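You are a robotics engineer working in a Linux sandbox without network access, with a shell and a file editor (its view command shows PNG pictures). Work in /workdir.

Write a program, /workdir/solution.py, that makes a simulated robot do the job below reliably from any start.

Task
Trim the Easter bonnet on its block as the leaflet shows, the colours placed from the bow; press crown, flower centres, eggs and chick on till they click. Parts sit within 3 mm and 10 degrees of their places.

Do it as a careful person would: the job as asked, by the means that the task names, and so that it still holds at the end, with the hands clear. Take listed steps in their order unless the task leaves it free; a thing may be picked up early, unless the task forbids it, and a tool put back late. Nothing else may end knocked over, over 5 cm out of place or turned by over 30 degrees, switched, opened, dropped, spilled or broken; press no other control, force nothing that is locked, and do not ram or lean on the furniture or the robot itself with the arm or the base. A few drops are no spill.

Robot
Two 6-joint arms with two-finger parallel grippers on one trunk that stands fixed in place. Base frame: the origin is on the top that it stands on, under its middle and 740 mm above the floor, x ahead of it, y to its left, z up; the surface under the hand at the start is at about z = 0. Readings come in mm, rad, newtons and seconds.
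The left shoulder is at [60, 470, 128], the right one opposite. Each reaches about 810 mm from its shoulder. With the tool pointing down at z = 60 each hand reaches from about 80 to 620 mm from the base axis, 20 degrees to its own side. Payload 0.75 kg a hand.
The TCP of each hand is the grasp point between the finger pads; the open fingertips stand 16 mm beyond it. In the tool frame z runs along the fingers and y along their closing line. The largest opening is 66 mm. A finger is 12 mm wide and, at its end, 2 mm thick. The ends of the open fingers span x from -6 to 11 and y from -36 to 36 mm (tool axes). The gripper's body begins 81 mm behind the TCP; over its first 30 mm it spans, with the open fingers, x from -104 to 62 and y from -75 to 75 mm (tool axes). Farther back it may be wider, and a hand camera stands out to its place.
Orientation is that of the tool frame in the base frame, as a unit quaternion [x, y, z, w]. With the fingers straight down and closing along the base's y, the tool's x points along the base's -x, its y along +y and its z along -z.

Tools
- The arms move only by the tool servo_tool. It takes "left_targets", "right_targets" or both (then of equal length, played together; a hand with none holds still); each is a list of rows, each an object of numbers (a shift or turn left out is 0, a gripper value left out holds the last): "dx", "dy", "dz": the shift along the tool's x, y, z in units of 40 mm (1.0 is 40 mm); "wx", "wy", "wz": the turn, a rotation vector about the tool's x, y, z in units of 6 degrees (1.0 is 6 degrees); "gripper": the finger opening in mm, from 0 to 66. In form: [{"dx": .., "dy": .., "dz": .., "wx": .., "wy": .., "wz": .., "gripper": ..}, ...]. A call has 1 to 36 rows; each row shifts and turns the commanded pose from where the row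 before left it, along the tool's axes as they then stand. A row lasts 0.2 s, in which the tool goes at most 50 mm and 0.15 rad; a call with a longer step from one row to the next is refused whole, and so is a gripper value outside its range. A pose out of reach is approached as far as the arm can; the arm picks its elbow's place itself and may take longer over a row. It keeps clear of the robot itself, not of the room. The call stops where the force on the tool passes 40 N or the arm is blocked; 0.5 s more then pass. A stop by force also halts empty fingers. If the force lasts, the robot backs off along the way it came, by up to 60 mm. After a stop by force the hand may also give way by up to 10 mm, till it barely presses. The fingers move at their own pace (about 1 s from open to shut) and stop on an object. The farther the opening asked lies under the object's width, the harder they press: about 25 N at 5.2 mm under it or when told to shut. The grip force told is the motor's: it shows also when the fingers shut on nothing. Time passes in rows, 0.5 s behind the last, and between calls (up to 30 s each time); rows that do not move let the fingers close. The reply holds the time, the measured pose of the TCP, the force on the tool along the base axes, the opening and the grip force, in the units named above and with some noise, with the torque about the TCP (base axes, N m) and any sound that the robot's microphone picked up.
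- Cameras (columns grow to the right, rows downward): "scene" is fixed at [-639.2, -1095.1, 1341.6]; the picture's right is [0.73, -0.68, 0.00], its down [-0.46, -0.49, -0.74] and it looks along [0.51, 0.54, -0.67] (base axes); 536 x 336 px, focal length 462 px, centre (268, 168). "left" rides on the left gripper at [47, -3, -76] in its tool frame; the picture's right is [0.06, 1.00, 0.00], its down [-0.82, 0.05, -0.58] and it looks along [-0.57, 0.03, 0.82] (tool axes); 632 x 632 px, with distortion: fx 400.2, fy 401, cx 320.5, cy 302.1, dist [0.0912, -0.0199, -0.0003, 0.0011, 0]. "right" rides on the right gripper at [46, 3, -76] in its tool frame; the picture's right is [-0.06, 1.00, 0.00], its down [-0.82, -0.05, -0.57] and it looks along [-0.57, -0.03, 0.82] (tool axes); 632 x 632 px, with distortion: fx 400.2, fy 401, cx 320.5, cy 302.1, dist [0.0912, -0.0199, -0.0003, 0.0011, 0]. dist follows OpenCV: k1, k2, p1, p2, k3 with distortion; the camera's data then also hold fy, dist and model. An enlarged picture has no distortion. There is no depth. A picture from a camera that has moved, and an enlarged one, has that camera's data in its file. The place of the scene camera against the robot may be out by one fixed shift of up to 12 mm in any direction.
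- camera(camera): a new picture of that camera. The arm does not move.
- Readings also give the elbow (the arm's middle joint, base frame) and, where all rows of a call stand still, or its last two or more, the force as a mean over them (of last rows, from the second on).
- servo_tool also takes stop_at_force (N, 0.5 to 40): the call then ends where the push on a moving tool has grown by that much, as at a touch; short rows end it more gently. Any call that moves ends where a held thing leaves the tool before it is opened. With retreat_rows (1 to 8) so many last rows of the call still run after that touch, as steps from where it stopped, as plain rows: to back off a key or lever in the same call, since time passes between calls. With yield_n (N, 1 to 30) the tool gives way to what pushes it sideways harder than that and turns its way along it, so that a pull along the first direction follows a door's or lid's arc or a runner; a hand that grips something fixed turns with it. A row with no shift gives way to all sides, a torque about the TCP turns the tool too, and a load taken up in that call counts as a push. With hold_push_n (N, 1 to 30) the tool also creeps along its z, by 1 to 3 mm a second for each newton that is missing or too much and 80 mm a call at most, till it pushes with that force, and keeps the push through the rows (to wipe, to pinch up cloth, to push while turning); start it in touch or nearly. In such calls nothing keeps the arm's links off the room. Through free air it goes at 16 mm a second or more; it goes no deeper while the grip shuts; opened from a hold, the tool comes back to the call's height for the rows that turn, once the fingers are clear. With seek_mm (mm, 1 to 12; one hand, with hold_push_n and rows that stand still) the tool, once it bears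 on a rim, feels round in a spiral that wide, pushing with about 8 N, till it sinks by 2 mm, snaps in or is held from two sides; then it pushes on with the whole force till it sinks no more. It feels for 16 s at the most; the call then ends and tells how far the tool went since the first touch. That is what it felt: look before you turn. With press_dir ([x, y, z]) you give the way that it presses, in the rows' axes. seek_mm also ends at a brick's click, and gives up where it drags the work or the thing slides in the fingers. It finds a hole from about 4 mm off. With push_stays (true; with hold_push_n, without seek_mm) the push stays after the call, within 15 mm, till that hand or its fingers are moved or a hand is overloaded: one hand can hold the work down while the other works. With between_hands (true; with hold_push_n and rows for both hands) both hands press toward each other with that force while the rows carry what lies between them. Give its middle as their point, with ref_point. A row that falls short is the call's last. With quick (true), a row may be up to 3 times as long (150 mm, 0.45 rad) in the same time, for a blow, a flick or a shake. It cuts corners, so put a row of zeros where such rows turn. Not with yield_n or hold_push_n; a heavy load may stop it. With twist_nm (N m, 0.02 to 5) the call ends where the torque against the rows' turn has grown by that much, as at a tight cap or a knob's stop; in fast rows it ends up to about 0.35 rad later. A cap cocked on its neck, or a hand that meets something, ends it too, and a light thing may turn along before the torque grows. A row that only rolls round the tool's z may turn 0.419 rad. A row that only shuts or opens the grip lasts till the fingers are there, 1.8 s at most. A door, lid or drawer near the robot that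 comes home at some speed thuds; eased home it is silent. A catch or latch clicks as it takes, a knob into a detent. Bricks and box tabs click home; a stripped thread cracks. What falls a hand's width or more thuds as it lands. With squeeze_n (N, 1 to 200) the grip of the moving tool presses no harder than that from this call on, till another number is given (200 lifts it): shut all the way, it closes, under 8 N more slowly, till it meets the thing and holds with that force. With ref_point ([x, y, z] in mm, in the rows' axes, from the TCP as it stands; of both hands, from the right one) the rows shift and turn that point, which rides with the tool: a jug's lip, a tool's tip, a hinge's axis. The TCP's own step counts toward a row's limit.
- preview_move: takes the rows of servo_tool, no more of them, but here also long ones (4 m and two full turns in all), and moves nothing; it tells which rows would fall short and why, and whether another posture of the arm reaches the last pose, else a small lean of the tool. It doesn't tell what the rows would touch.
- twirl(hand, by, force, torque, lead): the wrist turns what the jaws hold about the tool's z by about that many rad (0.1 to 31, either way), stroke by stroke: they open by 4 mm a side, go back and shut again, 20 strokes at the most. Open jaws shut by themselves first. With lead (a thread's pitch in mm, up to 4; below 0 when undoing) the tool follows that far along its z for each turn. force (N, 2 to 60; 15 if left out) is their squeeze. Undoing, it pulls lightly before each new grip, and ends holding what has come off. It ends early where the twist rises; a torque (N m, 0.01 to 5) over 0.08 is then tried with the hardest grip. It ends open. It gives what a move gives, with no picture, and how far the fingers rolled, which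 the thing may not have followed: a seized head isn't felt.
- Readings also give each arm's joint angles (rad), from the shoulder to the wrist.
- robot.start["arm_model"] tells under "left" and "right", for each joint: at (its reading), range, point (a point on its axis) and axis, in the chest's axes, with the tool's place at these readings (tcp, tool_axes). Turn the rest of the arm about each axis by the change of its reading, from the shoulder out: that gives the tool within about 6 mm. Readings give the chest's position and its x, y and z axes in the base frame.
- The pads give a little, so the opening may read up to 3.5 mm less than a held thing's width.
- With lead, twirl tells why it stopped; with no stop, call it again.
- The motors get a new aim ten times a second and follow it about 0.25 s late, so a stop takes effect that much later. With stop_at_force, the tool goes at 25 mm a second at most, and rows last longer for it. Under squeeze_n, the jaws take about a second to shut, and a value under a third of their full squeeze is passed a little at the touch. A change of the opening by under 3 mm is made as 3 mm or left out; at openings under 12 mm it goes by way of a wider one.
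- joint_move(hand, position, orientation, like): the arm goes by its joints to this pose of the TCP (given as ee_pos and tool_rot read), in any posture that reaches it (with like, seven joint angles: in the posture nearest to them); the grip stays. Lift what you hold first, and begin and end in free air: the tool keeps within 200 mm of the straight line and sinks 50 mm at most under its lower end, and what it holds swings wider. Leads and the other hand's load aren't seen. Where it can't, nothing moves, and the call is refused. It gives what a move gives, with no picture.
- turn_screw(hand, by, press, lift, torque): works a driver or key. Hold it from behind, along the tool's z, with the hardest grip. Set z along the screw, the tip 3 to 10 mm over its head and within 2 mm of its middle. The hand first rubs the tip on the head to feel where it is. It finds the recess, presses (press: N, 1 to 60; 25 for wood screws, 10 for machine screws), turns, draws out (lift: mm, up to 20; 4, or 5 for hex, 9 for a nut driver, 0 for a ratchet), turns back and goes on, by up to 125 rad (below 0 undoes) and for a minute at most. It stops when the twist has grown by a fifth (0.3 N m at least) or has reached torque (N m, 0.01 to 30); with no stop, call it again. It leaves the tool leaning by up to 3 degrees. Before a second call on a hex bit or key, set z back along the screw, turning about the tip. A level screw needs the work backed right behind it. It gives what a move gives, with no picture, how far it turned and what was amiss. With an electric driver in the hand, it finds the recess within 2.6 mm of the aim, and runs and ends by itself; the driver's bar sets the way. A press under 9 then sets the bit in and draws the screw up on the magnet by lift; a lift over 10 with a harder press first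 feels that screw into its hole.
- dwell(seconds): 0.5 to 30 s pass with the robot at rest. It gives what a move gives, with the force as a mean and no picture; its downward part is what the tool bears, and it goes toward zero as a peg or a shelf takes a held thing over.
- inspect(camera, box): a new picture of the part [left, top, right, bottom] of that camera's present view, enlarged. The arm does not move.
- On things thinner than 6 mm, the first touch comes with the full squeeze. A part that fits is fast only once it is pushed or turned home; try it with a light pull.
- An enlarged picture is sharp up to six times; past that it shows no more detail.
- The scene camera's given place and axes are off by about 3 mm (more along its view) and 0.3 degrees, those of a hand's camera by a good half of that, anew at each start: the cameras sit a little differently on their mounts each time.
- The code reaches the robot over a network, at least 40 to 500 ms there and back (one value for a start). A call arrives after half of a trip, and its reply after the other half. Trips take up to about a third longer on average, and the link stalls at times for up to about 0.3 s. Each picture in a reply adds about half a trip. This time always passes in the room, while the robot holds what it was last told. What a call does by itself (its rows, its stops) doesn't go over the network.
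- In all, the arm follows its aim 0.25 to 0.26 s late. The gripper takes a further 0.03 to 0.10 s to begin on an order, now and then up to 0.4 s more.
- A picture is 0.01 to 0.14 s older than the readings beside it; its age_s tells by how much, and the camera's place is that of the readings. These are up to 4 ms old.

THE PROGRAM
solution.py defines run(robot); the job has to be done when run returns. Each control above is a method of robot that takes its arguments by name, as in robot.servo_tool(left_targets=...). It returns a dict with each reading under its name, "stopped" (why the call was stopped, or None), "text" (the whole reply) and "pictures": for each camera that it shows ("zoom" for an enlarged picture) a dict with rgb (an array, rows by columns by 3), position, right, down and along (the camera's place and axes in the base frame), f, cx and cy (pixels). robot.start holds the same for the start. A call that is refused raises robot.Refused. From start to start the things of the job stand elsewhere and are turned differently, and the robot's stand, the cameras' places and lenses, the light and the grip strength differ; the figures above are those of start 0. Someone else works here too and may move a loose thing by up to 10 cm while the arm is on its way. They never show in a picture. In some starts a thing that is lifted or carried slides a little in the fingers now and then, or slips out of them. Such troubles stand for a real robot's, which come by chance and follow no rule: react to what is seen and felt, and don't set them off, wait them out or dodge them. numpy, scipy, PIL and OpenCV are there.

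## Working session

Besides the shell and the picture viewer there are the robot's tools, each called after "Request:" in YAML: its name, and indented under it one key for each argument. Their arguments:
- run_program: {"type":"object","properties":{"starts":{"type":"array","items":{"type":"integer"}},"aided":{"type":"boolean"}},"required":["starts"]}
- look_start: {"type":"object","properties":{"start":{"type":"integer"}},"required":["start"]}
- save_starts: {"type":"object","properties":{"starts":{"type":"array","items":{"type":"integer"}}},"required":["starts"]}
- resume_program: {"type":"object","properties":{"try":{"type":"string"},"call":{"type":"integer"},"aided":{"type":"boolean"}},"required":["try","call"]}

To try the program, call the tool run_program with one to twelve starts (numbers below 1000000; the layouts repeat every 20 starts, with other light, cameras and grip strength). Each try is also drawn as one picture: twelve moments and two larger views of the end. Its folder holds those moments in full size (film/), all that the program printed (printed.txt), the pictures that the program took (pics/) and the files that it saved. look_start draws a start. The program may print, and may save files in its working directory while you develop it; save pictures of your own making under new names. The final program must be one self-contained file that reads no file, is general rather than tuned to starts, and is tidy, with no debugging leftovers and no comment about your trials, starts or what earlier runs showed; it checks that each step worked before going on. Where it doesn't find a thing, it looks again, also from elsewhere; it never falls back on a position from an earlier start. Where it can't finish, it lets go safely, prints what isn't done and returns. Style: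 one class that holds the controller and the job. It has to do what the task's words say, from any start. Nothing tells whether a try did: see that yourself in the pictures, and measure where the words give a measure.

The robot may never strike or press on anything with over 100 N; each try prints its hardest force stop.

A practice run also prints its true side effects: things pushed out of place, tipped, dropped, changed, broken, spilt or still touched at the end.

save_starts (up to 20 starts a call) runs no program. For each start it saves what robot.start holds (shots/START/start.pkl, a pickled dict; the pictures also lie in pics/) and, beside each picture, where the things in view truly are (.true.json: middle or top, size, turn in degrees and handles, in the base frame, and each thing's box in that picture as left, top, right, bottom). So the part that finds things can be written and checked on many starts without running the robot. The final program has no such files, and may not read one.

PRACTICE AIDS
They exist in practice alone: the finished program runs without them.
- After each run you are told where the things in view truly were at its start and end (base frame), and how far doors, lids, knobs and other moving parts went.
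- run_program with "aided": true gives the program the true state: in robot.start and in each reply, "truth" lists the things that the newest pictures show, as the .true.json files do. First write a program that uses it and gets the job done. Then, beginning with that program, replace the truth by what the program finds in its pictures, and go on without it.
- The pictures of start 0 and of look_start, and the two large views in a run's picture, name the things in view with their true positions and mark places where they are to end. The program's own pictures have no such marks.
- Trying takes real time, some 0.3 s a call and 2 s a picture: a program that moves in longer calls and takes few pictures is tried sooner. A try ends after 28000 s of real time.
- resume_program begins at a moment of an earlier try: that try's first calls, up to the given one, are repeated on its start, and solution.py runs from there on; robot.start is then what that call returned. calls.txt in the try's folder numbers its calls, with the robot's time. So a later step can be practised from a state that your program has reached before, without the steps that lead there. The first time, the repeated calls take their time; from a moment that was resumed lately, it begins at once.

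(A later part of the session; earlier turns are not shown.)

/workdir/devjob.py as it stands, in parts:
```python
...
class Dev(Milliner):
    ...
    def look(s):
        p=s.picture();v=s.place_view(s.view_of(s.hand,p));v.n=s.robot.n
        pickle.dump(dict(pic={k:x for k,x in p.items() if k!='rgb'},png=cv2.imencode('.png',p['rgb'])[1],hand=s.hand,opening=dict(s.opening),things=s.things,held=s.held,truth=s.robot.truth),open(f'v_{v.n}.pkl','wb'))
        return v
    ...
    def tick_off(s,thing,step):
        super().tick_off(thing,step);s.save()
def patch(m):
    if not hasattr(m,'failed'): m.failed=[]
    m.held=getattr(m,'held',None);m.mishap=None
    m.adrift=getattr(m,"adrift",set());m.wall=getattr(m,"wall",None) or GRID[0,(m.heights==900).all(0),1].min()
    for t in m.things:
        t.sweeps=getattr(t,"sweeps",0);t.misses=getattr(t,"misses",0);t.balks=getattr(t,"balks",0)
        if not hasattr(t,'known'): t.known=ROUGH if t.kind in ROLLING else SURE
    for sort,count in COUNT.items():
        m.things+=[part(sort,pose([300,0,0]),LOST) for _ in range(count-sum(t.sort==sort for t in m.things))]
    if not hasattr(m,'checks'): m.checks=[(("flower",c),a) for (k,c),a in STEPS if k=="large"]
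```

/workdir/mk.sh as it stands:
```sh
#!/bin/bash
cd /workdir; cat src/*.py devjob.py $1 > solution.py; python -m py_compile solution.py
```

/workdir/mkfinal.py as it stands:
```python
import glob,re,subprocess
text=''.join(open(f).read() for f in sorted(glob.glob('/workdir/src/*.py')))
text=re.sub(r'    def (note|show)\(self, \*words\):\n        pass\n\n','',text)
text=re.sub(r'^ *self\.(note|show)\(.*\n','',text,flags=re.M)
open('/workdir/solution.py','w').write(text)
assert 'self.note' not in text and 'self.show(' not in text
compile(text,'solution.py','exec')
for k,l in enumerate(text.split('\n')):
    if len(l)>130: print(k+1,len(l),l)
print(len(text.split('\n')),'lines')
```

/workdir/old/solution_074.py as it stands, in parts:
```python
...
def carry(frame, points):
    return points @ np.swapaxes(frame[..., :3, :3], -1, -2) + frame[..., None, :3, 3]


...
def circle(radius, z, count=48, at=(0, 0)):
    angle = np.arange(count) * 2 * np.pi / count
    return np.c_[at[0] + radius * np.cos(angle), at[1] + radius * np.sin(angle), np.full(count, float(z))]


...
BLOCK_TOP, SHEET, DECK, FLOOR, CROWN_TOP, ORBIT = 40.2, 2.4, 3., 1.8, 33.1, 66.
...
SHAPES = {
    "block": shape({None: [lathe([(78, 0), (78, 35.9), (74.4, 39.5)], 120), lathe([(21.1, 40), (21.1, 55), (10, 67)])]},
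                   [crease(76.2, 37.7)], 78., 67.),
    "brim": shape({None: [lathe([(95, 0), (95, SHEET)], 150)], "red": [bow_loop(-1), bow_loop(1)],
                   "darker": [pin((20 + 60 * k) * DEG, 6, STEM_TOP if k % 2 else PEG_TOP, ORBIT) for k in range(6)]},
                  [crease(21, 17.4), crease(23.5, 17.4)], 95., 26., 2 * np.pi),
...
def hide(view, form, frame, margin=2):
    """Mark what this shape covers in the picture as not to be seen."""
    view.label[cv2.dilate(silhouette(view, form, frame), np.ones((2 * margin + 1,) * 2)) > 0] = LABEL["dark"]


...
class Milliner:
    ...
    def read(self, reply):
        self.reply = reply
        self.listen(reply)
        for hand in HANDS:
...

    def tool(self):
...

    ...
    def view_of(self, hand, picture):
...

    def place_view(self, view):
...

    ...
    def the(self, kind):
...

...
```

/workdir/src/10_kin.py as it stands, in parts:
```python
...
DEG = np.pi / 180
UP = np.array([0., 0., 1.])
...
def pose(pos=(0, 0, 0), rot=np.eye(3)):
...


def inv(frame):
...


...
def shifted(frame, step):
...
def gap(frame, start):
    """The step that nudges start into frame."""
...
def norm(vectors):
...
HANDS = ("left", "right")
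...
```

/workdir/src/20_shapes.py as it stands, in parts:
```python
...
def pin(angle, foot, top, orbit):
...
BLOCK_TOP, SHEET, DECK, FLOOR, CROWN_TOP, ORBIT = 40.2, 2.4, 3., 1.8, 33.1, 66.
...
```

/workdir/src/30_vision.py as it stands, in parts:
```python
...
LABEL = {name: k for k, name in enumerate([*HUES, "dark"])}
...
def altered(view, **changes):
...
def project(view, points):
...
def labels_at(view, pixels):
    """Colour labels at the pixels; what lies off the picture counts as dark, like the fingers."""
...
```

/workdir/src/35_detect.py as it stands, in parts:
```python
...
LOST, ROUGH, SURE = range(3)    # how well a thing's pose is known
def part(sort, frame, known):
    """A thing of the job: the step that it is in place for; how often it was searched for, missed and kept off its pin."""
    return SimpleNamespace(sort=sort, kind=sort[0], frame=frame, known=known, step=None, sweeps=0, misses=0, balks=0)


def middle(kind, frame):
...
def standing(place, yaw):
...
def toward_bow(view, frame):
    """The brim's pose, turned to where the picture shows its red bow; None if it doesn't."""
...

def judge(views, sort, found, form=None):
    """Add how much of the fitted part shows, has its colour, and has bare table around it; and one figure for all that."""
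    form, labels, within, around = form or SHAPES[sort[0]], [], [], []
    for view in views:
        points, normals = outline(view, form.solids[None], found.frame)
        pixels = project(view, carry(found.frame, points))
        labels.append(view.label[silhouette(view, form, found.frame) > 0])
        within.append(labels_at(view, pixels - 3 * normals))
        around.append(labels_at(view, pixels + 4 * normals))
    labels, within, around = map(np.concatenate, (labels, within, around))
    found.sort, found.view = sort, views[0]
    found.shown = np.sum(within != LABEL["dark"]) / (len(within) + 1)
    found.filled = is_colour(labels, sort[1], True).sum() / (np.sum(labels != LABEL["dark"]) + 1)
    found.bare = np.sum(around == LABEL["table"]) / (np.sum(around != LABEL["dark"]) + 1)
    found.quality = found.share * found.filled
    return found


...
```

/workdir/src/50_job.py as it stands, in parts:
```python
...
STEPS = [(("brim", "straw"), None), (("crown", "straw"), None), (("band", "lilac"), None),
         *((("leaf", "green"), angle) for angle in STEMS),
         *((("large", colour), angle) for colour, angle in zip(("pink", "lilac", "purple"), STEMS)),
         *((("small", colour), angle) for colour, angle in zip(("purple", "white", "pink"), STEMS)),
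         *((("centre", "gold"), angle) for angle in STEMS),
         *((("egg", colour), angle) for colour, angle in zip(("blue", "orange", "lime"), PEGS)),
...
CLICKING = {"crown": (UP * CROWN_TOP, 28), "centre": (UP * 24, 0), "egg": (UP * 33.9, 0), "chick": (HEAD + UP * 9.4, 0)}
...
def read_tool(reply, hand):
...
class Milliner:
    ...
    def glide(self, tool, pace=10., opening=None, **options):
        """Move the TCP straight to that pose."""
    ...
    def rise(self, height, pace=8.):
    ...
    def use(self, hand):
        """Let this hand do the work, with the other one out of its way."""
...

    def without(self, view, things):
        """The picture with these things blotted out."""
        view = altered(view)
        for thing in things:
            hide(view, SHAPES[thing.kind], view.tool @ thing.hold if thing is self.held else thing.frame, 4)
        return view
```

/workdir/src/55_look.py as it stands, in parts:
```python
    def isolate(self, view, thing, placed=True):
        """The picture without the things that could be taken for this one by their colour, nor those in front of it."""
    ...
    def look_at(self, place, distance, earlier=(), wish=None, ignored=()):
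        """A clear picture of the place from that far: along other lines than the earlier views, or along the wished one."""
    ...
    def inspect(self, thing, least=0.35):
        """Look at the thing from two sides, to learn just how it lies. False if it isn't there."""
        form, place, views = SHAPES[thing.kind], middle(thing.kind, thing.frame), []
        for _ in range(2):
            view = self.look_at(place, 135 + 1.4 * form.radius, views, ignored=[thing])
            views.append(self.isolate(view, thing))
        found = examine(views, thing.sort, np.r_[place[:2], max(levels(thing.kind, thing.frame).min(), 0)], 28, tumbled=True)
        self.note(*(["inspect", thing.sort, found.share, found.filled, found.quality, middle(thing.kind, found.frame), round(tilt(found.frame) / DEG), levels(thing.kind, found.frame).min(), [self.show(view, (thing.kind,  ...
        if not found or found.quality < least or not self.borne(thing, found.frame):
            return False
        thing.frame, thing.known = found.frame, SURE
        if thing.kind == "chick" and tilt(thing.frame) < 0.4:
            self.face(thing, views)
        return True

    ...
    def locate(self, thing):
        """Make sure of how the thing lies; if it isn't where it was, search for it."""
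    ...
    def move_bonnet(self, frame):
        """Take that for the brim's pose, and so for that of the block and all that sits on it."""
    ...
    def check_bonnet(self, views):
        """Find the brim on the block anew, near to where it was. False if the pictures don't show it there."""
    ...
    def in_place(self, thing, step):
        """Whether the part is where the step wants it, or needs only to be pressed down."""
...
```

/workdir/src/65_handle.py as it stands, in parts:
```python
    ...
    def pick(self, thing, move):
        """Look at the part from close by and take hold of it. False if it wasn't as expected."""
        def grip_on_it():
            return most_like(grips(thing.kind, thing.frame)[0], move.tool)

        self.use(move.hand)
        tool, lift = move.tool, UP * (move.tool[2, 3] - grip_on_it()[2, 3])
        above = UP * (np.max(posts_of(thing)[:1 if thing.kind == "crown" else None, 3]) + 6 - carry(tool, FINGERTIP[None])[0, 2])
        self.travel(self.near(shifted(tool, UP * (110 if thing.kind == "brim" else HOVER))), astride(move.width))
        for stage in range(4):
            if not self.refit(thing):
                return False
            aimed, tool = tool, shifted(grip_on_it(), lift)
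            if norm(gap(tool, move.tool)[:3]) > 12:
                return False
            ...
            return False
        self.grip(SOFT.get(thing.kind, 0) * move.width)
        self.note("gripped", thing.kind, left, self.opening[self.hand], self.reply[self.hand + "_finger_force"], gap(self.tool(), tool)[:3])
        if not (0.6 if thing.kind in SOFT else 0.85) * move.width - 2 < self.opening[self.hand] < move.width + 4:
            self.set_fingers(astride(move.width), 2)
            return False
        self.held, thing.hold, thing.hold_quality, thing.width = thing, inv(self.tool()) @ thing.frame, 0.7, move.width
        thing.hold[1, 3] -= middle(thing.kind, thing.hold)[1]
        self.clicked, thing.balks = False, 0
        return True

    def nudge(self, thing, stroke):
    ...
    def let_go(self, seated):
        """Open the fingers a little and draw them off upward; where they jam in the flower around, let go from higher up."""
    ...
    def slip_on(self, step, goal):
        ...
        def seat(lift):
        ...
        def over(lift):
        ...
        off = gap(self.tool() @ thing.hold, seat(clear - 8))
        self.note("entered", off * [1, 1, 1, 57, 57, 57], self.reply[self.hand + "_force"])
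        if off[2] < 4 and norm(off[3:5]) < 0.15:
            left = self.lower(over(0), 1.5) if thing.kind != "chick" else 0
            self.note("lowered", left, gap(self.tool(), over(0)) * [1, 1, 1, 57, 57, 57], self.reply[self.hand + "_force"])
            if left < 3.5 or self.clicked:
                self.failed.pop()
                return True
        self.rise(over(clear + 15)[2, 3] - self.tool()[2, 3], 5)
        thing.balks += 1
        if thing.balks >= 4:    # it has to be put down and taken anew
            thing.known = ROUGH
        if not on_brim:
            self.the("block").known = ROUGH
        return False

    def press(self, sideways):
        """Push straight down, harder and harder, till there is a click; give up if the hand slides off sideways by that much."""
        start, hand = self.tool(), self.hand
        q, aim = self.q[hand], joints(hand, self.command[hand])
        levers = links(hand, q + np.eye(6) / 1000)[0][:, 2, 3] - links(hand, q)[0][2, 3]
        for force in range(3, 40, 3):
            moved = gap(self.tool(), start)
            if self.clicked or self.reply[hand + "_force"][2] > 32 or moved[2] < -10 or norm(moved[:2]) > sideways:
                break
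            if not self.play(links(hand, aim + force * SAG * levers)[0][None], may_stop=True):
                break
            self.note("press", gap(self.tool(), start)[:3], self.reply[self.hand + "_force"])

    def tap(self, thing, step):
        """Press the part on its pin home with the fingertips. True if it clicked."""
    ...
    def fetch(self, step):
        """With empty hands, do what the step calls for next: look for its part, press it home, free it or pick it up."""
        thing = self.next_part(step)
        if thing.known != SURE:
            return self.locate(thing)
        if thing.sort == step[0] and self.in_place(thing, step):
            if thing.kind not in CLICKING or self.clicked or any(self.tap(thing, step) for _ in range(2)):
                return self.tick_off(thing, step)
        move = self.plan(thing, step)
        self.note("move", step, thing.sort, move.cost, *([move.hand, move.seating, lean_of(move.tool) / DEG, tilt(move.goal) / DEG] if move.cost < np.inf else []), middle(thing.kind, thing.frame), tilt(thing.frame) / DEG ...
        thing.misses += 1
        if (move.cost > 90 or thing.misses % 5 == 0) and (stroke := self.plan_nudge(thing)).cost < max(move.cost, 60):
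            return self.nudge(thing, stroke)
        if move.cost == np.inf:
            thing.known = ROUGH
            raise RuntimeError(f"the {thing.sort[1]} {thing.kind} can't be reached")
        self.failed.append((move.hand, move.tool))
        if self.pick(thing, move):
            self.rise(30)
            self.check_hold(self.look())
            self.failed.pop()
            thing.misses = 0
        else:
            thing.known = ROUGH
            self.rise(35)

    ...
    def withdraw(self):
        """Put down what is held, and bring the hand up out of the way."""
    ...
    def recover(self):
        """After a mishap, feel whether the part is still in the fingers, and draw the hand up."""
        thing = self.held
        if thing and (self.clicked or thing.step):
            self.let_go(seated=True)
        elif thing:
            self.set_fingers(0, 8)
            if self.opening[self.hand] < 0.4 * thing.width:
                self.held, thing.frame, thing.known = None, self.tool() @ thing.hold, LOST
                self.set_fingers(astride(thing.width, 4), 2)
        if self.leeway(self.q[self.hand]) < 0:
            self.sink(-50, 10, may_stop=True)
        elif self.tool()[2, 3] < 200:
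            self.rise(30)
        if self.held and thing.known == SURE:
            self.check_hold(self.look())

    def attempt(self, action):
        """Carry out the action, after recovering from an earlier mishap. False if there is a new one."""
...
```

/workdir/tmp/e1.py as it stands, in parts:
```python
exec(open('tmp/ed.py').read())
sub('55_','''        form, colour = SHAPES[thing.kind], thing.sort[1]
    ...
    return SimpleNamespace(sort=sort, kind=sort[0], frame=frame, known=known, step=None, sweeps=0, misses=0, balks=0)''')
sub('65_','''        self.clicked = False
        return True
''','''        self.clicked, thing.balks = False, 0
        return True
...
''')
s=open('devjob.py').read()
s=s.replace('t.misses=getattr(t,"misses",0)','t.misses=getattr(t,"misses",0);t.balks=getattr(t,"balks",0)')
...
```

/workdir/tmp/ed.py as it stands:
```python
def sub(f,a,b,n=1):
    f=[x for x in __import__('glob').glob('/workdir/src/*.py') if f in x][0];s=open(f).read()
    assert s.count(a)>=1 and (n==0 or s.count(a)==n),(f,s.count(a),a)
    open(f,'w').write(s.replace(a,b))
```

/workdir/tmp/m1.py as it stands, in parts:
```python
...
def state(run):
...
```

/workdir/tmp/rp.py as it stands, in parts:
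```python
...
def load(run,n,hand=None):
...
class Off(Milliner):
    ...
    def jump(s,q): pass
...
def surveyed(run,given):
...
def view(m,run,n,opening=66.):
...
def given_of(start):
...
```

View /workdir/tmp/m.png

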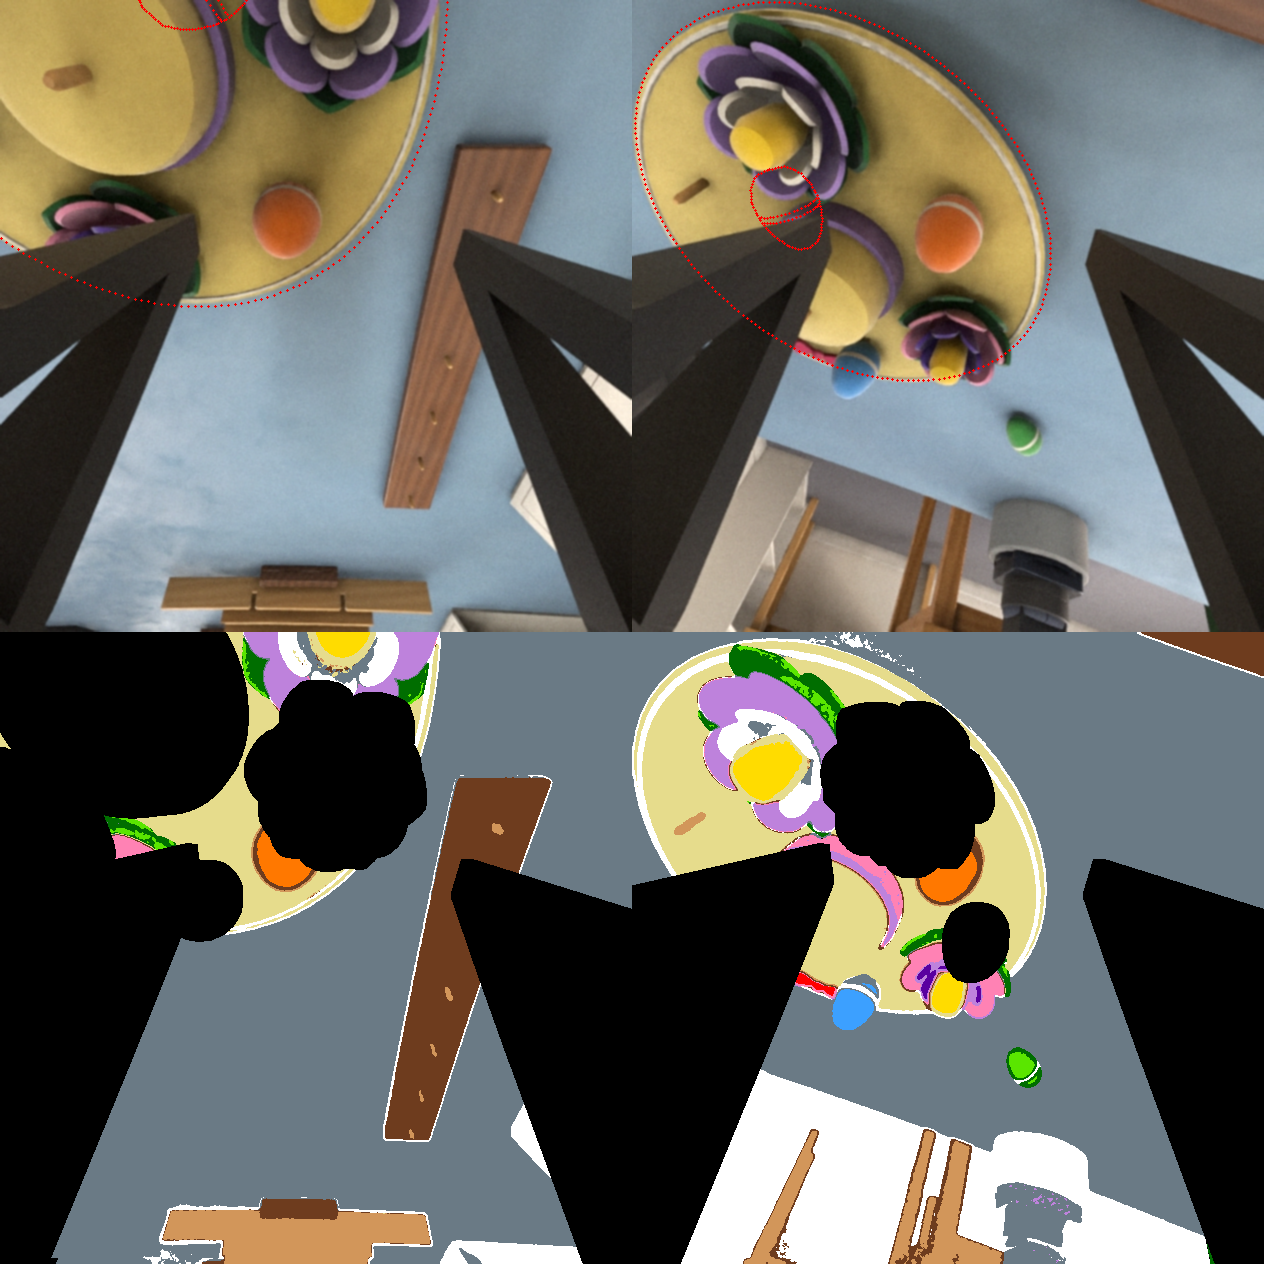

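```bash
cd /workdir && sed -i 's/-95\*DEG/172*DEG/' tmp/o2.py && python tmp/o2.py
```

```text
[[ -0.99  -0.14   0.   314.49]
 [  0.14  -0.99   0.   235.03]
 [  0.     0.     1.    40.2 ]
 [  0.     0.     0.     1.  ]]
bonnet 0.94 51.0 [-2.56  1.26  0.16  0.06 -0.02  5.32] 40.36
[311.93 236.29  40.36] 177.34663117117418 [360.47 191.56  43.33]
bonnet 0.96 127.0 [ 0.25  0.06  0.21 -0.2  -0.03 -0.02] 40.57
[312.18 236.35  40.57] 177.32968422580484 [360.71 191.62  43.72]
bonnet 0.91 53.0 [ 2.42 -1.36  0.01  0.12  0.06  3.86] 40.58
[314.6  234.99  40.58] -178.78634816728027 [366.05 193.64  43.59]
bonnet 0.81 51.0 [-0.22 -0.2   0.38 -0.   -0.03 -0.4 ] 40.96
[314.38 234.78  40.96] -179.18476403199924 [365.54 193.08  44.  ]
0.7430170821791321 [360.13 191.41  43.86] 1.1078242070732636 [-5.41 -1.68 -0.13  0.95 -0.59 -0.71]
0.7751536381152154 [360.17 191.43  43.83] 1.315775304181232 [-5.37 -1.65 -0.16  1.06 -0.79  0.17]
0.7642029073137064 [360.14 191.4   43.84] 1.143693957170772 [-5.4  -1.68 -0.16  0.94 -0.65  0.37]
995 [381.59 192.4   77.84] 1.487097789350703
1014 [373.61 202.21 120.  ] 0.025839310053276977
1017 [388.75 181.99 116.33] 15.378338426670522
1030 [360.62 186.14  66.33] 1.711457901484695
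1035 [359.31 187.64  93.49] 1.4086227445222141
1037 [379.09 159.13 126.47] 3.4423499205598396
1040 [366.42 188.53  97.63] 10.544923032186151
```

View /workdir/tmp/m.png

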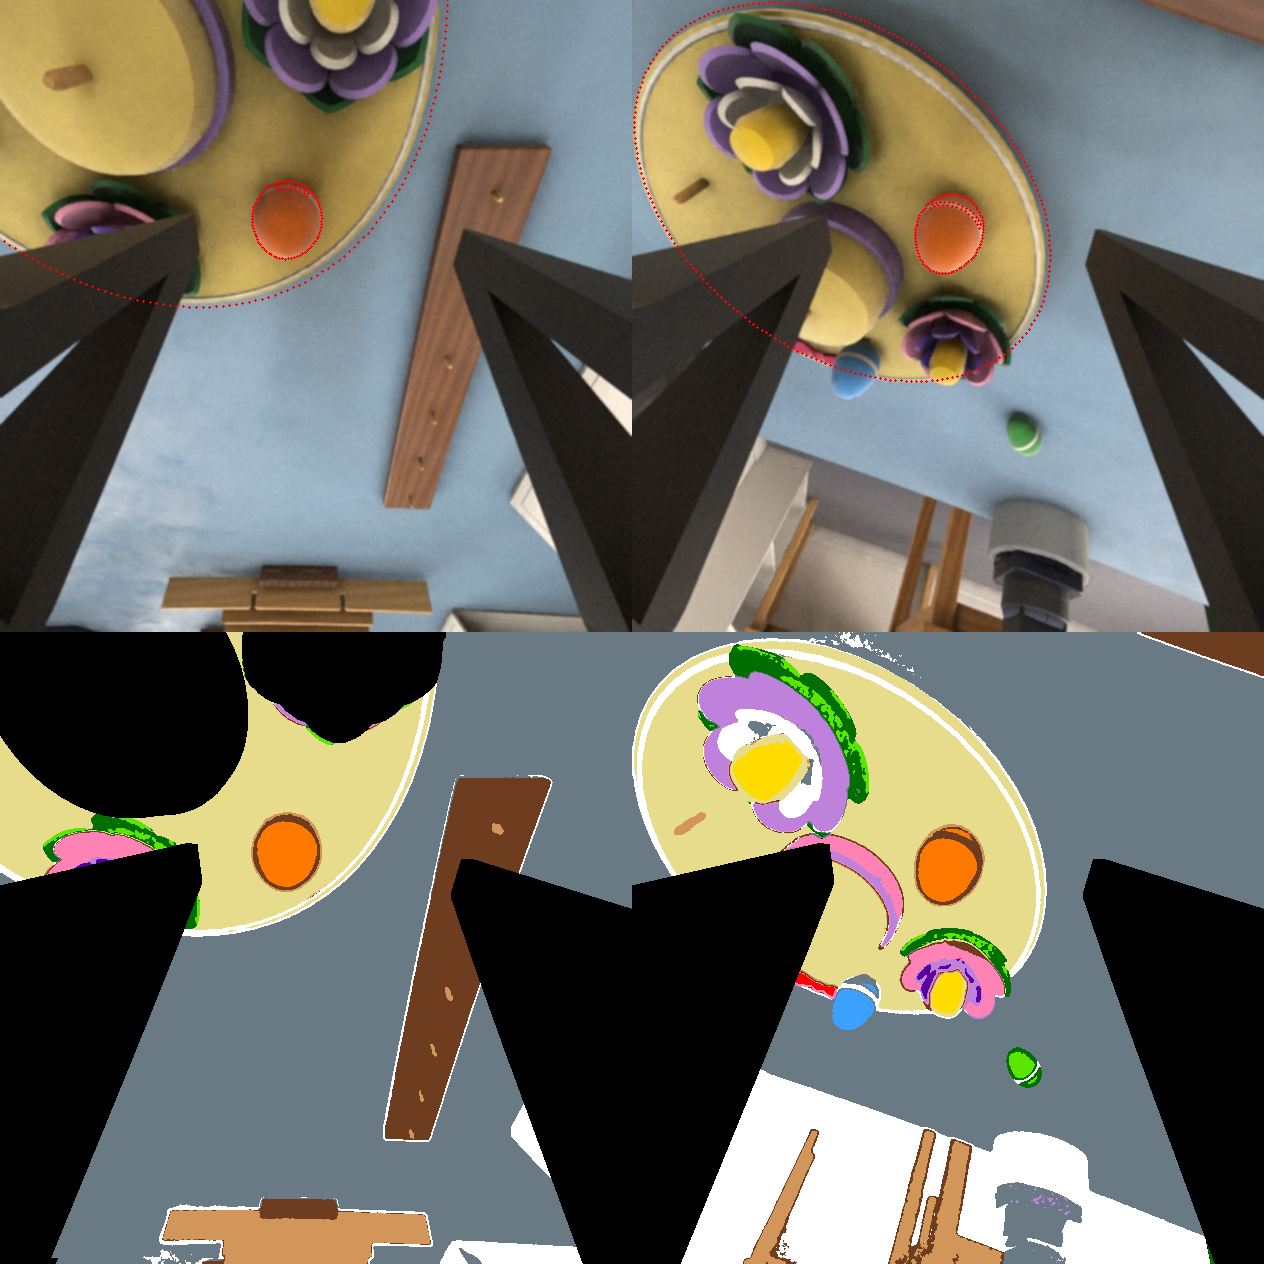

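```bash
cd /workdir && cat > solution.py <<'EOF'
def run(robot):
    r=robot.start
    print({k:v for k,v in r.items() if k not in('pictures','truth','arm_model') and not k.startswith(('right','chest'))})
    r=robot.camera(camera='left')
    print(r.get('heard'),[t for t in r['truth'] if 'egg' in str(t.get('name','')) or 'brim' in str(t.get('name',''))] or r['truth'][:2])
EOF
```

```text
(no output)
```

Request:
resume_program:
  try: "076_start218"
  call: 946
  aided: true

```text
start 218: the program ran to its end; ended at 1986 s after 1 calls; force stops 0; side effects: hat brim is still touched; hat egg is still touched; picture: runs/078_start218/film.png
truly, at the start (base frame, mm): wooden hat block middle [314.0, 238.0, 34.0], turned -99.0 degrees; bonnet brim middle [306.0, 466.0, 13.0], turned -95.0 degrees; lilac hatband middle [484.0, 522.0, 7.0], turned -105.0 degrees; yarn nest middle [439.0, 609.0, 7.0], turned -178.0 degrees; felt leaf ring middle [245.0, 77.0, 6.0], turned -83.0 degrees; large pink flower middle [365.0, -64.0, 9.0], turned -107.0 degrees; small purple flower middle [173.0, -6.0, 9.0], turned -152.0 degrees; felt leaf ring middle [239.0, -189.0, 6.0], turned -179.0 degrees; large lilac flower middle [382.0, -141.0, 9.0], turned -165.0 degrees; small white flower middle [114.0, 133.0, 9.0], turned 17.0 degrees; felt leaf ring middle [160.0, -78.0, 6.0], turned 102.0 degrees; large purple flower middle [345.0, 98.0, 9.0], turned -40.0 degrees; small pink flower middle [363.0, 24.0, 9.0], turned -171.0 degrees; bonnet crown middle [466.0, 285.0, 26.0], turned 154.0 degrees; blue felt egg middle [256.0, 9.0, 12.0], turned -159.0 degrees; flower centre middle [476.0, -39.0, 18.0], turned -5.0 degrees
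truly, at the end (base frame, mm): bonnet brim middle [311.0, 240.0, 53.0], turned -92.0 degrees; lilac hatband middle [311.0, 240.0, 50.0], turned -56.0 degrees; felt leaf ring middle [296.0, 175.0, 49.0], turned -93.0 degrees; large pink flower middle [296.0, 175.0, 54.0], turned -2.0 degrees; felt leaf ring middle [262.0, 284.0, 49.0], turned 148.0 degrees; large lilac flower middle [374.0, 260.0, 55.0], turned 115.0 degrees; small white flower middle [374.0, 260.0, 58.0], turned 25.0 degrees; felt leaf ring middle [374.0, 260.0, 49.0], turned 87.0 degrees; large purple flower middle [262.0, 284.0, 55.0], turned -3.0 degrees; bonnet crown middle [311.0, 240.0, 69.0], turned 146.0 degrees; blue felt egg middle [248.0, 220.0, 60.0], turned -78.0 degrees; orange felt egg middle [359.0, 196.0, 61.0], turned -40.0 degrees; flower centre middle [374.0, 260.0, 65.0], turned -102.0 degrees; green felt egg middle [169.0, 89.0, 12.0], turned 119.0 degrees; trimmings board middle [455.0, 61.0, 10.0], turned -89.0 degrees; leaflet middle [642.0, 130.0, 133.0], turned -90.0 degrees
{'stopped': None, 'text': "time_s: 1986.0\nleft_ee_pos: [383.8, 202.3, 60.4]\nleft_tool_rot: [0.001, 1.0, 0.014, -0.022]\nleft_force: [2.6, -0.4, 9.4]\nleft_ft_torque: [-0.06, 0.17, 0.11]\nleft_grip_width: 0.0\nleft_finger_force: 25.4\nleft_joint angles: [0.688, 0.354, 0.0, 1.662, 0.007, 1.178, 0.681]\nleft_elbow: [182.8, 369.0, 388.9]\nright_ee_pos: [355.8, -417.7, 299.9]\nright_tool_rot: [-0.088, 0.996, 0.0, 0.001]\nright_force: [0.6, -0.7, -0.6]\nright_ft_torque: [-0.01, -0.01, -0.01]\nright_grip_width: 29.0\nright_finger_force: 0.0\nright_joint angles: [0.175, -0.171, 0.0, 1.522, 0.0, 1.791, -0.002]\nright_elbow: [67.0, -469.0, 433.9]\nleft joints allow a turn about the tool's z of: [3.665, -2.269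]\nchest position: [-0.0, -0.0, 128.1]\nchest axes: [[1.0, 0.0, 0.0001], [0.0, 1.0, 0.0001], [-0.0001, -0.0001, 1.0]]", 'time_s': 1986.0, 'left_ee_pos': [383.8, 202.3, 60.4], 'left_tool_rot': [0.001, 1.0, 0.014, -0.022], 'left_force': [2.6, -0.4, 9.4], 'left_ft_torque': [-0.06, 0.17, 0.11], 'left_grip_width': 0.0, 'left_finger_force': 25.4, 'left_joint angles': [0.688, 0.354, 0.0, 1.662, 0.007, 1.178, 0.681], 'left_elbow': [182.8, 369.0, 388.9], "left joints allow a turn about the tool's z of": [3.665, -2.269]}
None [{'name': 'bonnet brim', 'centre': [311.0, 240.0, 53.0], 'size': [190.0, 190.0, 26.0], 'yaw': -92.0, 'tilt': 0, 'foot_top_z': [40.0, 67.0]}, {'name': 'blue felt egg', 'centre': [248.0, 220.0, 60.0], 'size': [25.0, 25.0, 33.0], 'yaw': -78.0, 'tilt': 0, 'foot_top_z': [43.0, 76.0]}]
```

```bash
cd /workdir && cp old/solution_074.py solution.py && grep -n "SOFT\b.*=" src/*.py && grep -n "AKIN\b.*=\|FRINGE\b.*=" -A2 src/30_vision.py && cat > tmp/b9.py <<'EOF'
exec(open('/workdir/tmp/bench.py').read())
def votes(m,before,after,margin=8):
    before,after=altered(before),altered(after)
    for v in (before,after): hide(v,SHAPES[m.held.kind],v.tool@m.held.hold,margin)
    points=carry(m.the('brim').frame,np.vstack([circle(r,SHEET,4*r) for r in range(2,106,2)]))
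    first=labels_at(before,project(before,points))
    stayed,risen=(labels_at(after,project(v,points)) for v in (after,before))
    seen=np.all(np.array([first,stayed,risen])!=LABEL['dark'],0)&(stayed!=risen)
    return np.sum((stayed==first)[seen]),np.sum((risen==first)[seen])
if __name__=='__main__':
  for f in sorted(glob.glob('/workdir/runs/072_*/printed.txt'))[int(sys.argv[1])::2]:
    dr=os.path.dirname(f);run=dr.split('/')[-1];L=open(f).read().split('\n')
    if not glob.glob(dr+'/ck_*'): continue
    st=state(run);vs=sorted(int(x.split('_')[-1][:-4]) for x in glob.glob(dr+'/v_*.pkl'))
    for i,l in enumerate(L):
        g=re.match(r'\s*\[(\d+) \d+s .\] entered',l)
        if not g: continue
        ns=[v for v in vs if v<=int(g[1])][-2:];V=[]
        m=Off.__new__(Off);m.__dict__.update(st)
        for n in ns:
            d=pickle.load(open(f'{dr}/v_{n}.pkl','rb'));p=d['pic'];p['rgb']=cv2.imdecode(d['png'],1);m.opening=d['opening'];m.hand=d['hand'];m.things=d['things'];m.held=d['held']
            V.append(m.place_view(m.view_of(m.hand,p)))
        if m.held is None or m.held.kind=='brim': continue
        a,b=votes(m,V[1],V[0])
        print(run,ns,m.held.kind,round(V[0].tool[2,3]-V[1].tool[2,3]),a,b,round(b/(a+b+1),2),flush=True)
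EOF
for k in 0 1; do timeout 500 python tmp/b9.py $k > tmp/b9_$k.txt 2>&1 & done; wait; cat tmp/b9_?.txt | wc -l;  cat tmp/b9_?.txt | sort -k8 -n -r | head -25; cat tmp/b9_?.txt | sort -k6 -n | head -8
```

```text
src/45_grips.py:7:SOFT = {"leaf": 0.92, "egg": 0.905, "chick": 0.86}    # felt squashes, holes and all: it is pinched to this share of its width
12:AKIN = {"green": ["lime"], "lime": ["green"], "wood": ["brown"], "brown": ["wood"]}
13-# What rims, stripes and shaded sides look like.
14:FRINGE = {"straw": ["white"], "gold": ["straw"], "wood": ["straw"], "orange": ["brown", "red", "white"], "blue": ["white"],
15-          "lime": ["white"], "lilac": ["pink"], "purple": ["lilac"]}
16-
230
072_start33 [1004, 1014] egg 22 1481 191 0.11
072_start32 [913, 919] egg 17 1253 153 0.11
072_start26 [137, 146] band 19 785 99 0.11
072_start44 [407, 413] large 18 357 35 0.09
072_start35 [284, 289] leaf 20 257 23 0.08
072_start35 [235, 242] leaf 19 1548 127 0.08
072_start28 [1501, 1506] chick 18 1530 130 0.08
072_start27 [1152, 1158] chick 17 1568 130 0.08
072_start26 [1052, 1058] egg 19 631 53 0.08
072_start51 [606, 612] large 19 447 33 0.07
072_start41 [595, 603] centre 21 1390 108 0.07
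072_start41 [534, 542] small 13 536 42 0.07
072_start41 [1146, 1152] chick 19 1363 103 0.07
072_start35 [468, 474] large 19 478 37 0.07
072_start33 [275, 285] leaf 18 819 61 0.07
072_start30 [1025, 1030] egg 17 1090 87 0.07
072_start28 [910, 916] centre 20 632 45 0.07
072_start27 [1010, 1017] egg 18 778 56 0.07
072_start20 [264, 274] leaf 15 1323 98 0.07
072_start44 [801, 810] centre 17 784 48 0.06
072_start44 [297, 305] leaf 18 780 46 0.06
072_start44 [1528, 1535] chick 23 1944 115 0.06
072_start44 [1268, 1275] egg 19 660 40 0.06
072_start41 [1182, 1188] chick 20 1496 88 0.06
072_start35 [266, 278] leaf 17 361 25 0.06
072_start41 [307, 317] leaf 17 127 2 0.02
072_start41 [212, 218] leaf 18 172 1 0.01
072_start32 [183, 191] leaf 18 194 4 0.02
072_start28 [223, 228] leaf 19 215 8 0.04
072_start44 [201, 208] leaf 17 224 8 0.03
072_start27 [169, 176] leaf 20 226 4 0.02
072_start26 [221, 229] leaf 18 228 1 0.0
072_start28 [163, 168] leaf 19 239 6 0.02
```

```bash
cd /workdir && cat > tmp/o3.py <<'EOF'
__name__='x'
exec(open('/workdir/tmp/b9.py').read())
for run,start,kind,colour,op,pairs,hn,dz in (('076_start218',218,'egg','orange',23,[(995,987),(1030,1035),(1035,1037),(1040,1037)],1030,0),('076_start219',219,'band','lilac',61,[(226,213),(244,235),(244,250),(252,250)],244,25)):
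    m=surveyed(run,given_of(start));m.opening={h:66. for h in HANDS}
    brim=m.the('brim');brim.step=STEPS[0];brim.frame=standing([*m.the('block').frame[:2,3],BLOCK_TOP],177*DEG)
    t=next(t for t in m.things if t.sort==(kind,colour));step=next(s for s in STEPS if s[0]==t.sort)
    m.held=t;t.hold=inv(view(m,run,hn,op).tool)@shifted(m.seat(step),UP*dz)
    for a,b in pairs:
        A,B=view(m,run,a,op),view(m,run,b,op);print(run,a,b,gap(B.tool,A.tool)*[1,1,1,57,57,57],votes(m,A,B))
EOF
python tmp/o3.py
```

```text
076_start218 995 987 [-0.16  1.15 18.87  0.43  0.63  1.31] (np.int64(553), np.int64(96))
076_start218 1030 1035 [-1.31  1.5  27.16  0.34  0.31 -0.08] (np.int64(170), np.int64(431))
076_start218 1035 1037 [ 19.78 -28.51  32.98   3.23   1.35   0.85] (np.int64(107), np.int64(311))
076_start218 1040 1037 [ 12.66 -29.4   28.84  -6.62  -3.    -1.59] (np.int64(73), np.int64(544))
076_start219 226 213 [ 0.48 -0.53 15.81  1.09  0.35 -0.34] (np.int64(427), np.int64(42))
076_start219 244 235 [ 0.69 -0.03 17.7   0.76  0.78 -1.6 ] (np.int64(501), np.int64(66))
076_start219 244 250 [ -7.66 -16.33  43.31   1.05  -0.09 -45.08] (np.int64(133), np.int64(116))
076_start219 252 250 [157.87 -87.97  90.23   8.93  -9.34   3.04] (np.int64(0), np.int64(0))
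```

```bash
cd /workdir && cat > tmp/e2.py <<'EOF'
exec(open('tmp/ed.py').read())
sub('35_','''    """A thing of the job: the step that it is in place for; how often it was searched for, missed and kept off its pin."""
    return SimpleNamespace(sort=sort, kind=sort[0], frame=frame, known=known, step=None, sweeps=0, misses=0, balks=0)''',
'''    """A thing of the job: the step it is in place for; how often it was searched for, missed, kept off its pin, stuck on it."""
    return SimpleNamespace(sort=sort, kind=sort[0], frame=frame, known=known, step=None, sweeps=0, misses=0, balks=0, sticks=0)''')
sub('35_','''def judge(views''','''def comes_along(before, after, brim):
    """Whether the bonnet has moved with the camera between these pictures, rather than stayed in that pose."""
    points = carry(brim, np.vstack([circle(radius, SHEET, 4 * radius) for radius in range(2, 106, 2)]))
    first = labels_at(before, project(before, points))
    stayed, moved = (labels_at(after, project(view, points)) for view in (after, before))
    telling = np.all(np.array([first, stayed, moved]) != LABEL["dark"], 0) & (stayed != moved)
    return np.sum(telling & (moved == first)) > 0.6 * np.sum(telling & (stayed == first)) + 15


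def judge(views''')
sub('50_','''    def without(self, view, things):
        """The picture with these things blotted out."""''','''    def on_bonnet(self, thing):
        """Whether the loose or held part is somewhere over the brim on the block."""
        brim, frame = self.the("brim"), self.tool() @ thing.hold if thing is self.held else thing.frame
        return bool(brim.step) and thing.kind != "block" and norm((middle(thing.kind, frame) - brim.frame[:3, 3])[:2]) < 95

    def without(self, view, things, margin=4):
        """The picture with these things blotted out."""''')
sub('50_','''view.tool @ thing.hold if thing is self.held else thing.frame, 4)''','''view.tool @ thing.hold if thing is self.held else thing.frame, margin)''')
sub('55_','''            view = self.look_at(place, 135 + 1.4 * form.radius, views, ignored=[thing])
            views.append(self.isolate(view, thing))
''','''            views.append(self.look_at(place, 135 + 1.4 * form.radius, views, ignored=[thing]))
        if self.on_bonnet(thing) and not self.check_bonnet([self.without(view, [thing]) for view in views]):
            self.the("block").known = ROUGH
        views = [self.isolate(view, thing) for view in views]
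''')
sub('65_','''        self.use(move.hand)
        tool, lift = move.tool''','''        self.clicked = False
        self.use(move.hand)
        tool, lift = move.tool''')
sub('65_','''        self.clicked, thing.balks = False, 0
        return True
''','''        thing.balks = 0
        return True

    def lift(self, height):
        """Raise the held part. If it sticks on the bonnet and takes that along, set both back and let go."""
        thing, start = self.held, self.tool()
        if not self.on_bonnet(thing):
            return self.rise(height)
        count, view = int(np.ceil(max(height, 10) / 16)), self.without(self.look(), [thing], 8)
        for _ in range(count):
            self.rise(max(height, 10) / count, 5)
            before, view = view, self.without(self.look(), [thing], 8)
            if comes_along(before, view, self.the("brim").frame):
                self.the("block").known, thing.sticks = ROUGH, thing.sticks + 1
                self.glide(start, 4)
                self.let_go(seated=True)
                raise RuntimeError(f"the {thing.sort[1]} {thing.kind} sticks on the bonnet")
''')
sub('65_','''        self.rise(over(clear + 15)[2, 3] - self.tool()[2, 3], 5)
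''','''        self.lift(over(clear + 15)[2, 3] - self.tool()[2, 3])
''')
sub('65_','''        """Push straight down, harder and harder, till there is a click; give up if the hand slides off sideways by that much."""
        start, hand = self.tool(), self.hand
''','''        """Push straight down, harder and harder, till there is a click; give up if the hand slides off, or sideways that far."""
        start, hand, opening = self.tool(), self.hand, self.opening[self.hand]
''')
sub('65_','''            moved = gap(self.tool(), start)
            if self.clicked or self.reply[hand + "_force"][2] > 32 or moved[2] < -10 or norm(moved[:2]) > sideways:
                break
''','''            moved = gap(self.tool(), start)
            slid = moved[2] < -10 or norm(moved[:2]) > sideways or self.opening[hand] < 0.6 * opening - 2
            if self.clicked or slid or self.reply[hand + "_force"][2] > 32:
                break
''')
sub('65_','''            if thing.kind not in CLICKING or self.clicked or any(self.tap(thing, step) for _ in range(2)):
                return self.tick_off(thing, step)
''','''            if thing.kind not in CLICKING or self.clicked or any(self.tap(thing, step) for _ in range(2)) or thing.sticks > 2:
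                return self.tick_off(thing, step)
''')
sub('65_','''        if self.pick(thing, move):
            self.rise(30)
''','''        if self.pick(thing, move):
            self.lift(30)
''')
sub('65_','''        elif self.tool()[2, 3] < 200:
            self.rise(30)
''','''        elif self.tool()[2, 3] < 200:
            (self.lift if self.held else self.rise)(30)
''')
s=open('devjob.py').read()
s=s.replace('t.balks=getattr(t,"balks",0)','t.balks=getattr(t,"balks",0);t.sticks=getattr(t,"sticks",0)')
open('devjob.py','w').write(s)
EOF
python tmp/e2.py && python mkfinal.py && python tmp/lint.py solution.py; cat exp/r.py; cat lg.sh
```

```text
2179 lines
unused globals {'run'}
undefined attrs set() unused {'work', '__init__'}
def run(robot):
    m=Dev(robot,'/workdir/runs/CK')
    for step in STEPS[:LAST]:
        if not any(t.step==step for t in m.things): m.trim(step);m.save()
#!/bin/bash
# lg.sh RUN FROM TO [exclude]
grep -v '^ *$' /workdir/runs/$1/printed.txt | sed 's/np.float64//g; s/array//g; s/  */ /g; s/[()'"'"']//g' | awk -v a=$2 -v b=$3 '{s=$0; sub(/^ *\[/,"",s); n=s+0; if (n>=a && n<=b) print}' | grep -v "${4:-checkpoint}" | cut -c1-${W:-150}
```

```bash
cd /workdir && cat > tmp/o4.py <<'EOF'
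exec(open('/workdir/tmp/rp.py').read())
for run,start,last,pics_,held,hn,op,dz,calls in (('076_start218',218,16,(984,987),('egg','orange'),995,25,8.7,946),('076_start219',219,2,(232,235),('band','lilac'),244,61,25,211)):
    m=surveyed(run,given_of(start));m.opening={h:66. for h in HANDS};m.show=lambda *a:None
    for t in m.things: t.balks=t.sticks=0
    brim=m.the('brim');brim.step=STEPS[0];brim.frame=standing([*m.the('block').frame[:2,3],BLOCK_TOP],0)
    brim.frame=toward_bow(view(m,run,1017 if start==218 else 116),brim.frame)
    for st in STEPS[1:last]:
        t=next(t for t in m.things if t.sort==st[0] and not t.step);t.step=st;t.known=SURE
    m.move_bonnet(brim.frame)
    t=next(t for t in m.things if t.sort==held);m.held=t;t.known=SURE;t.width=25.4 if start==218 else 62.2;t.hold_quality=.7
    t.hold=inv(view(m,run,hn,op).tool)@shifted(m.seat(STEPS[last]),UP*dz)
    for _ in range(2): m.check_bonnet([view(m,run,n,op) for n in pics_])
    t.hold=inv(view(m,run,hn,op).tool)@shifted(m.seat(STEPS[last]),UP*dz)
    d=dict(m.__dict__);d.pop('show');d.pop('queue',None);d.update(calls=calls,command={},adrift=set(HANDS),hand='left',reply={},mishap=None)
    pickle.dump(d,open(f'/workdir/tmp/ck_{start}.pkl','wb'))
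EOF
python tmp/o4.py; cat > exp/s1.py <<'EOF'
def run(robot):
    m=Dev(robot,'/workdir/tmp/ck_218.pkl');m.robot.real=420
    for h in HANDS: m.command[h]=read_tool(robot.start,h)
    try:
        m.jump(m.q['left']);egg=m.held;step=STEPS[16]
        m.let_go(True)
        m.locate(egg);print('IN PLACE',m.in_place(egg,step))
        real=m.in_place;m.in_place=lambda *a:False
        m.attempt(m.advance);m.in_place=real
        for _ in range(8):
            if egg.step: break
            m.attempt(m.advance)
        m.withdraw()
    except Cap: print('CAP')
    print(' '*3100,'END',egg.step)
EOF
./mk.sh exp/s1.py
```

```text
bonnet 0.75 85.0 [-0.12 -0.04  0.9  -0.27  0.05  8.7 ] 41.1
bonnet 0.82 84.0 [ 0.01 -0.04  0.01  0.07  0.05  0.02] 41.11
bonnet 0.91 143.0 [ 0.14 -1.25  0.45  0.08 -0.1   5.28] 40.65
bonnet 0.88 137.0 [ 0.04  0.03  0.16  0.08 -0.04 -0.02] 40.81
```

Request:
resume_program:
  try: "076_start218"
  call: 946
  aided: true

```text
start 218: the program crashed; ended at 2072 s after 52 calls; force stops 0; side effects: none; picture: runs/079_start218/film.png
truly, at the start (base frame, mm): wooden hat block middle [314.0, 238.0, 34.0], turned -99.0 degrees; bonnet brim middle [306.0, 466.0, 13.0], turned -95.0 degrees; lilac hatband middle [484.0, 522.0, 7.0], turned -105.0 degrees; yarn nest middle [439.0, 609.0, 7.0], turned -178.0 degrees; felt leaf ring middle [245.0, 77.0, 6.0], turned -83.0 degrees; large pink flower middle [365.0, -64.0, 9.0], turned -107.0 degrees; small purple flower middle [173.0, -6.0, 9.0], turned -152.0 degrees; felt leaf ring middle [239.0, -189.0, 6.0], turned -179.0 degrees; large lilac flower middle [382.0, -141.0, 9.0], turned -165.0 degrees; small white flower middle [114.0, 133.0, 9.0], turned 17.0 degrees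; felt leaf ring middle [160.0, -78.0, 6.0], turned 102.0 degrees; large purple flower middle [345.0, 98.0, 9.0], turned -40.0 degrees; small pink flower middle [363.0, 24.0, 9.0], turned -171.0 degrees; bonnet crown middle [466.0, 285.0, 26.0], turned 154.0 degrees; blue felt egg middle [256.0, 9.0, 12.0], turned -159.0 degrees; flower centre middle [476.0, -39.0, 18.0], turned -5.0 degrees
truly, at the end (base frame, mm): bonnet brim middle [311.0, 240.0, 53.0], turned -93.0 degrees; lilac hatband middle [311.0, 240.0, 50.0], turned -56.0 degrees; felt leaf ring middle [296.0, 175.0, 49.0], turned -93.0 degrees; large pink flower middle [296.0, 175.0, 55.0], turned -3.0 degrees; small purple flower middle [296.0, 176.0, 58.0], turned -152.0 degrees; felt leaf ring middle [263.0, 285.0, 49.0], turned 148.0 degrees; large lilac flower middle [374.0, 260.0, 55.0], turned 115.0 degrees; small white flower middle [374.0, 259.0, 58.0], turned 25.0 degrees; felt leaf ring middle [374.0, 260.0, 49.0], turned 87.0 degrees; large purple flower middle [263.0, 285.0, 55.0], turned -3.0 degrees; bonnet crown middle [311.0, 240.0, 69.0], turned 145.0 degrees; flower centre middle [296.0, 176.0, 65.0], turned -126.0 degrees; blue felt egg middle [248.0, 221.0, 60.0], turned -79.0 degrees; orange felt egg middle [359.0, 195.0, 60.0], turned -48.0 degrees; green felt egg middle [169.0, 89.0, 12.0], turned 119.0 degrees; trimmings board middle [455.0, 61.0, 10.0], turned -89.0 degrees
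, 'orange') 1.22 left True 0.9 0.07 [359.65 190.42  60.37] 2.16
[956 2015s l] refit egg 0.8 0.95 [-0.04 -0.84 -1.42 -0.7   0.26 -0.26] 0.99 1
[962 2027s l] settled 4 [-0.77  0.14  0.38]
[963 2027s l] refit egg 0.82 0.97 [ 0.37 -0.97 -0.79 -0.96 -0.06  0.11] 0.99 1
[966 2032s l] refit egg 0.57 0.98 [ 0.26 -0.62  0.45 -0.21 -0.35  0.21] 0.99 1
[968 2037s l] gripped egg 0.7 22.8 0.6 [-0.    0.68  0.61]
[974 2041s l] hold 0.9 0.97 [ 1.1   0.18 -0.43  0.03  0.1  -0.17] 22.8
[976 2045s l] hold 0.91 1.0 [-0.04 -0.01 -0.    0.03 -0.12 -0.31] 22.8
[976 2045s l] bonnet 0.95 71.0 [-0.36 -0.46  0.45  0.13  0.08 -0.81] 40.72
[979 2048s l] hold 0.87 0.98 [-0.03 -0.06  0.    0.24 -0.14 -0.36] 22.8
[979 2048s l] bonnet 0.97 121.0 [-0.12  0.29  0.17 -0.15 -0.38  0.34] 40.9
[982 2054s l] settled 1 [ 0.03 -0.37 -0.78]
[985 2057s l] hold 0.82 0.96 [-0.76  0.12 -0.13 -0.44 -3.16 -0.37] 22.8
[985 2057s l] entered [ 0.53 -0.81 -0.61 -3.95 -0.96  0.25] [0.8, -1.4, 2.1]
[987 2059s l] lowered -2.16 [ 0.65  0.75 -2.16 -4.05 -1.2   0.23] [1.0, -2.4, 4.4]
[989 2061s l] press [0. 0. 0.] [1.4, -2.1, 6.4]
[990 2062s l] press [0. 0. 0.] [-0.3, -1.3, 6.4]
[991 2063s l] press [ 0.2 -0.1 -0.2] [2.1, -2.8, 9.8]
[992 2064s l] press [ 0.1 -0.1 -0.4] [0.4, -1.5, 10.7]
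[993 2064s l] press [ 0.1 -0.1 -0.7] [-0.6, -0.2, 13.5]
[994 2065s l] press [ 0.2 -0.3 -0.8] [2.5, -2.8, 13.7]
  [995] TEXT ['heard: snap'] ['heard']
[995 2066s l] press [ 0.1  0.  -1.7] [0.7, -1.5, 14.0]
[998 2072s l] DONE (('egg', 'orange'), 140)
Traceback (most recent call last):
  File "solution.py", line 2285, in run
    m.attempt(m.advance)
    ~~~~~~~~~^^^^^^^^^^^
  File "solution.py", line 2199, in attempt
    action()
    ~~~~~~^^
  File "solution.py", line 2162, in advance
    self.deliver(step)
    ~~~~~~~~~~~~^^^^^^
  File "solution.py", line 2134, in deliver
    self.tick_off(thing, step)
    ~~~~~~~~~~~~~^^^^^^^^^^^^^
  File "solution.py", line 2263, in tick_off
    super().tick_off(thing,step);s.save()
                                 ~~~~~~^^
  File "solution.py", line 2255, in save
    pickle.dump(d,open(f'ck_{s.calls}.pkl','wb'));s.note('checkpoint',tag)
    ~~~~~~~~~~~^^^^^^^^^^^^^^^^^^^^^^^^^^^^^^^^^^
_pickle.PicklingError: Can't pickle <class '<run_path>.Dev'>: import of module '<run_path>' failed
```

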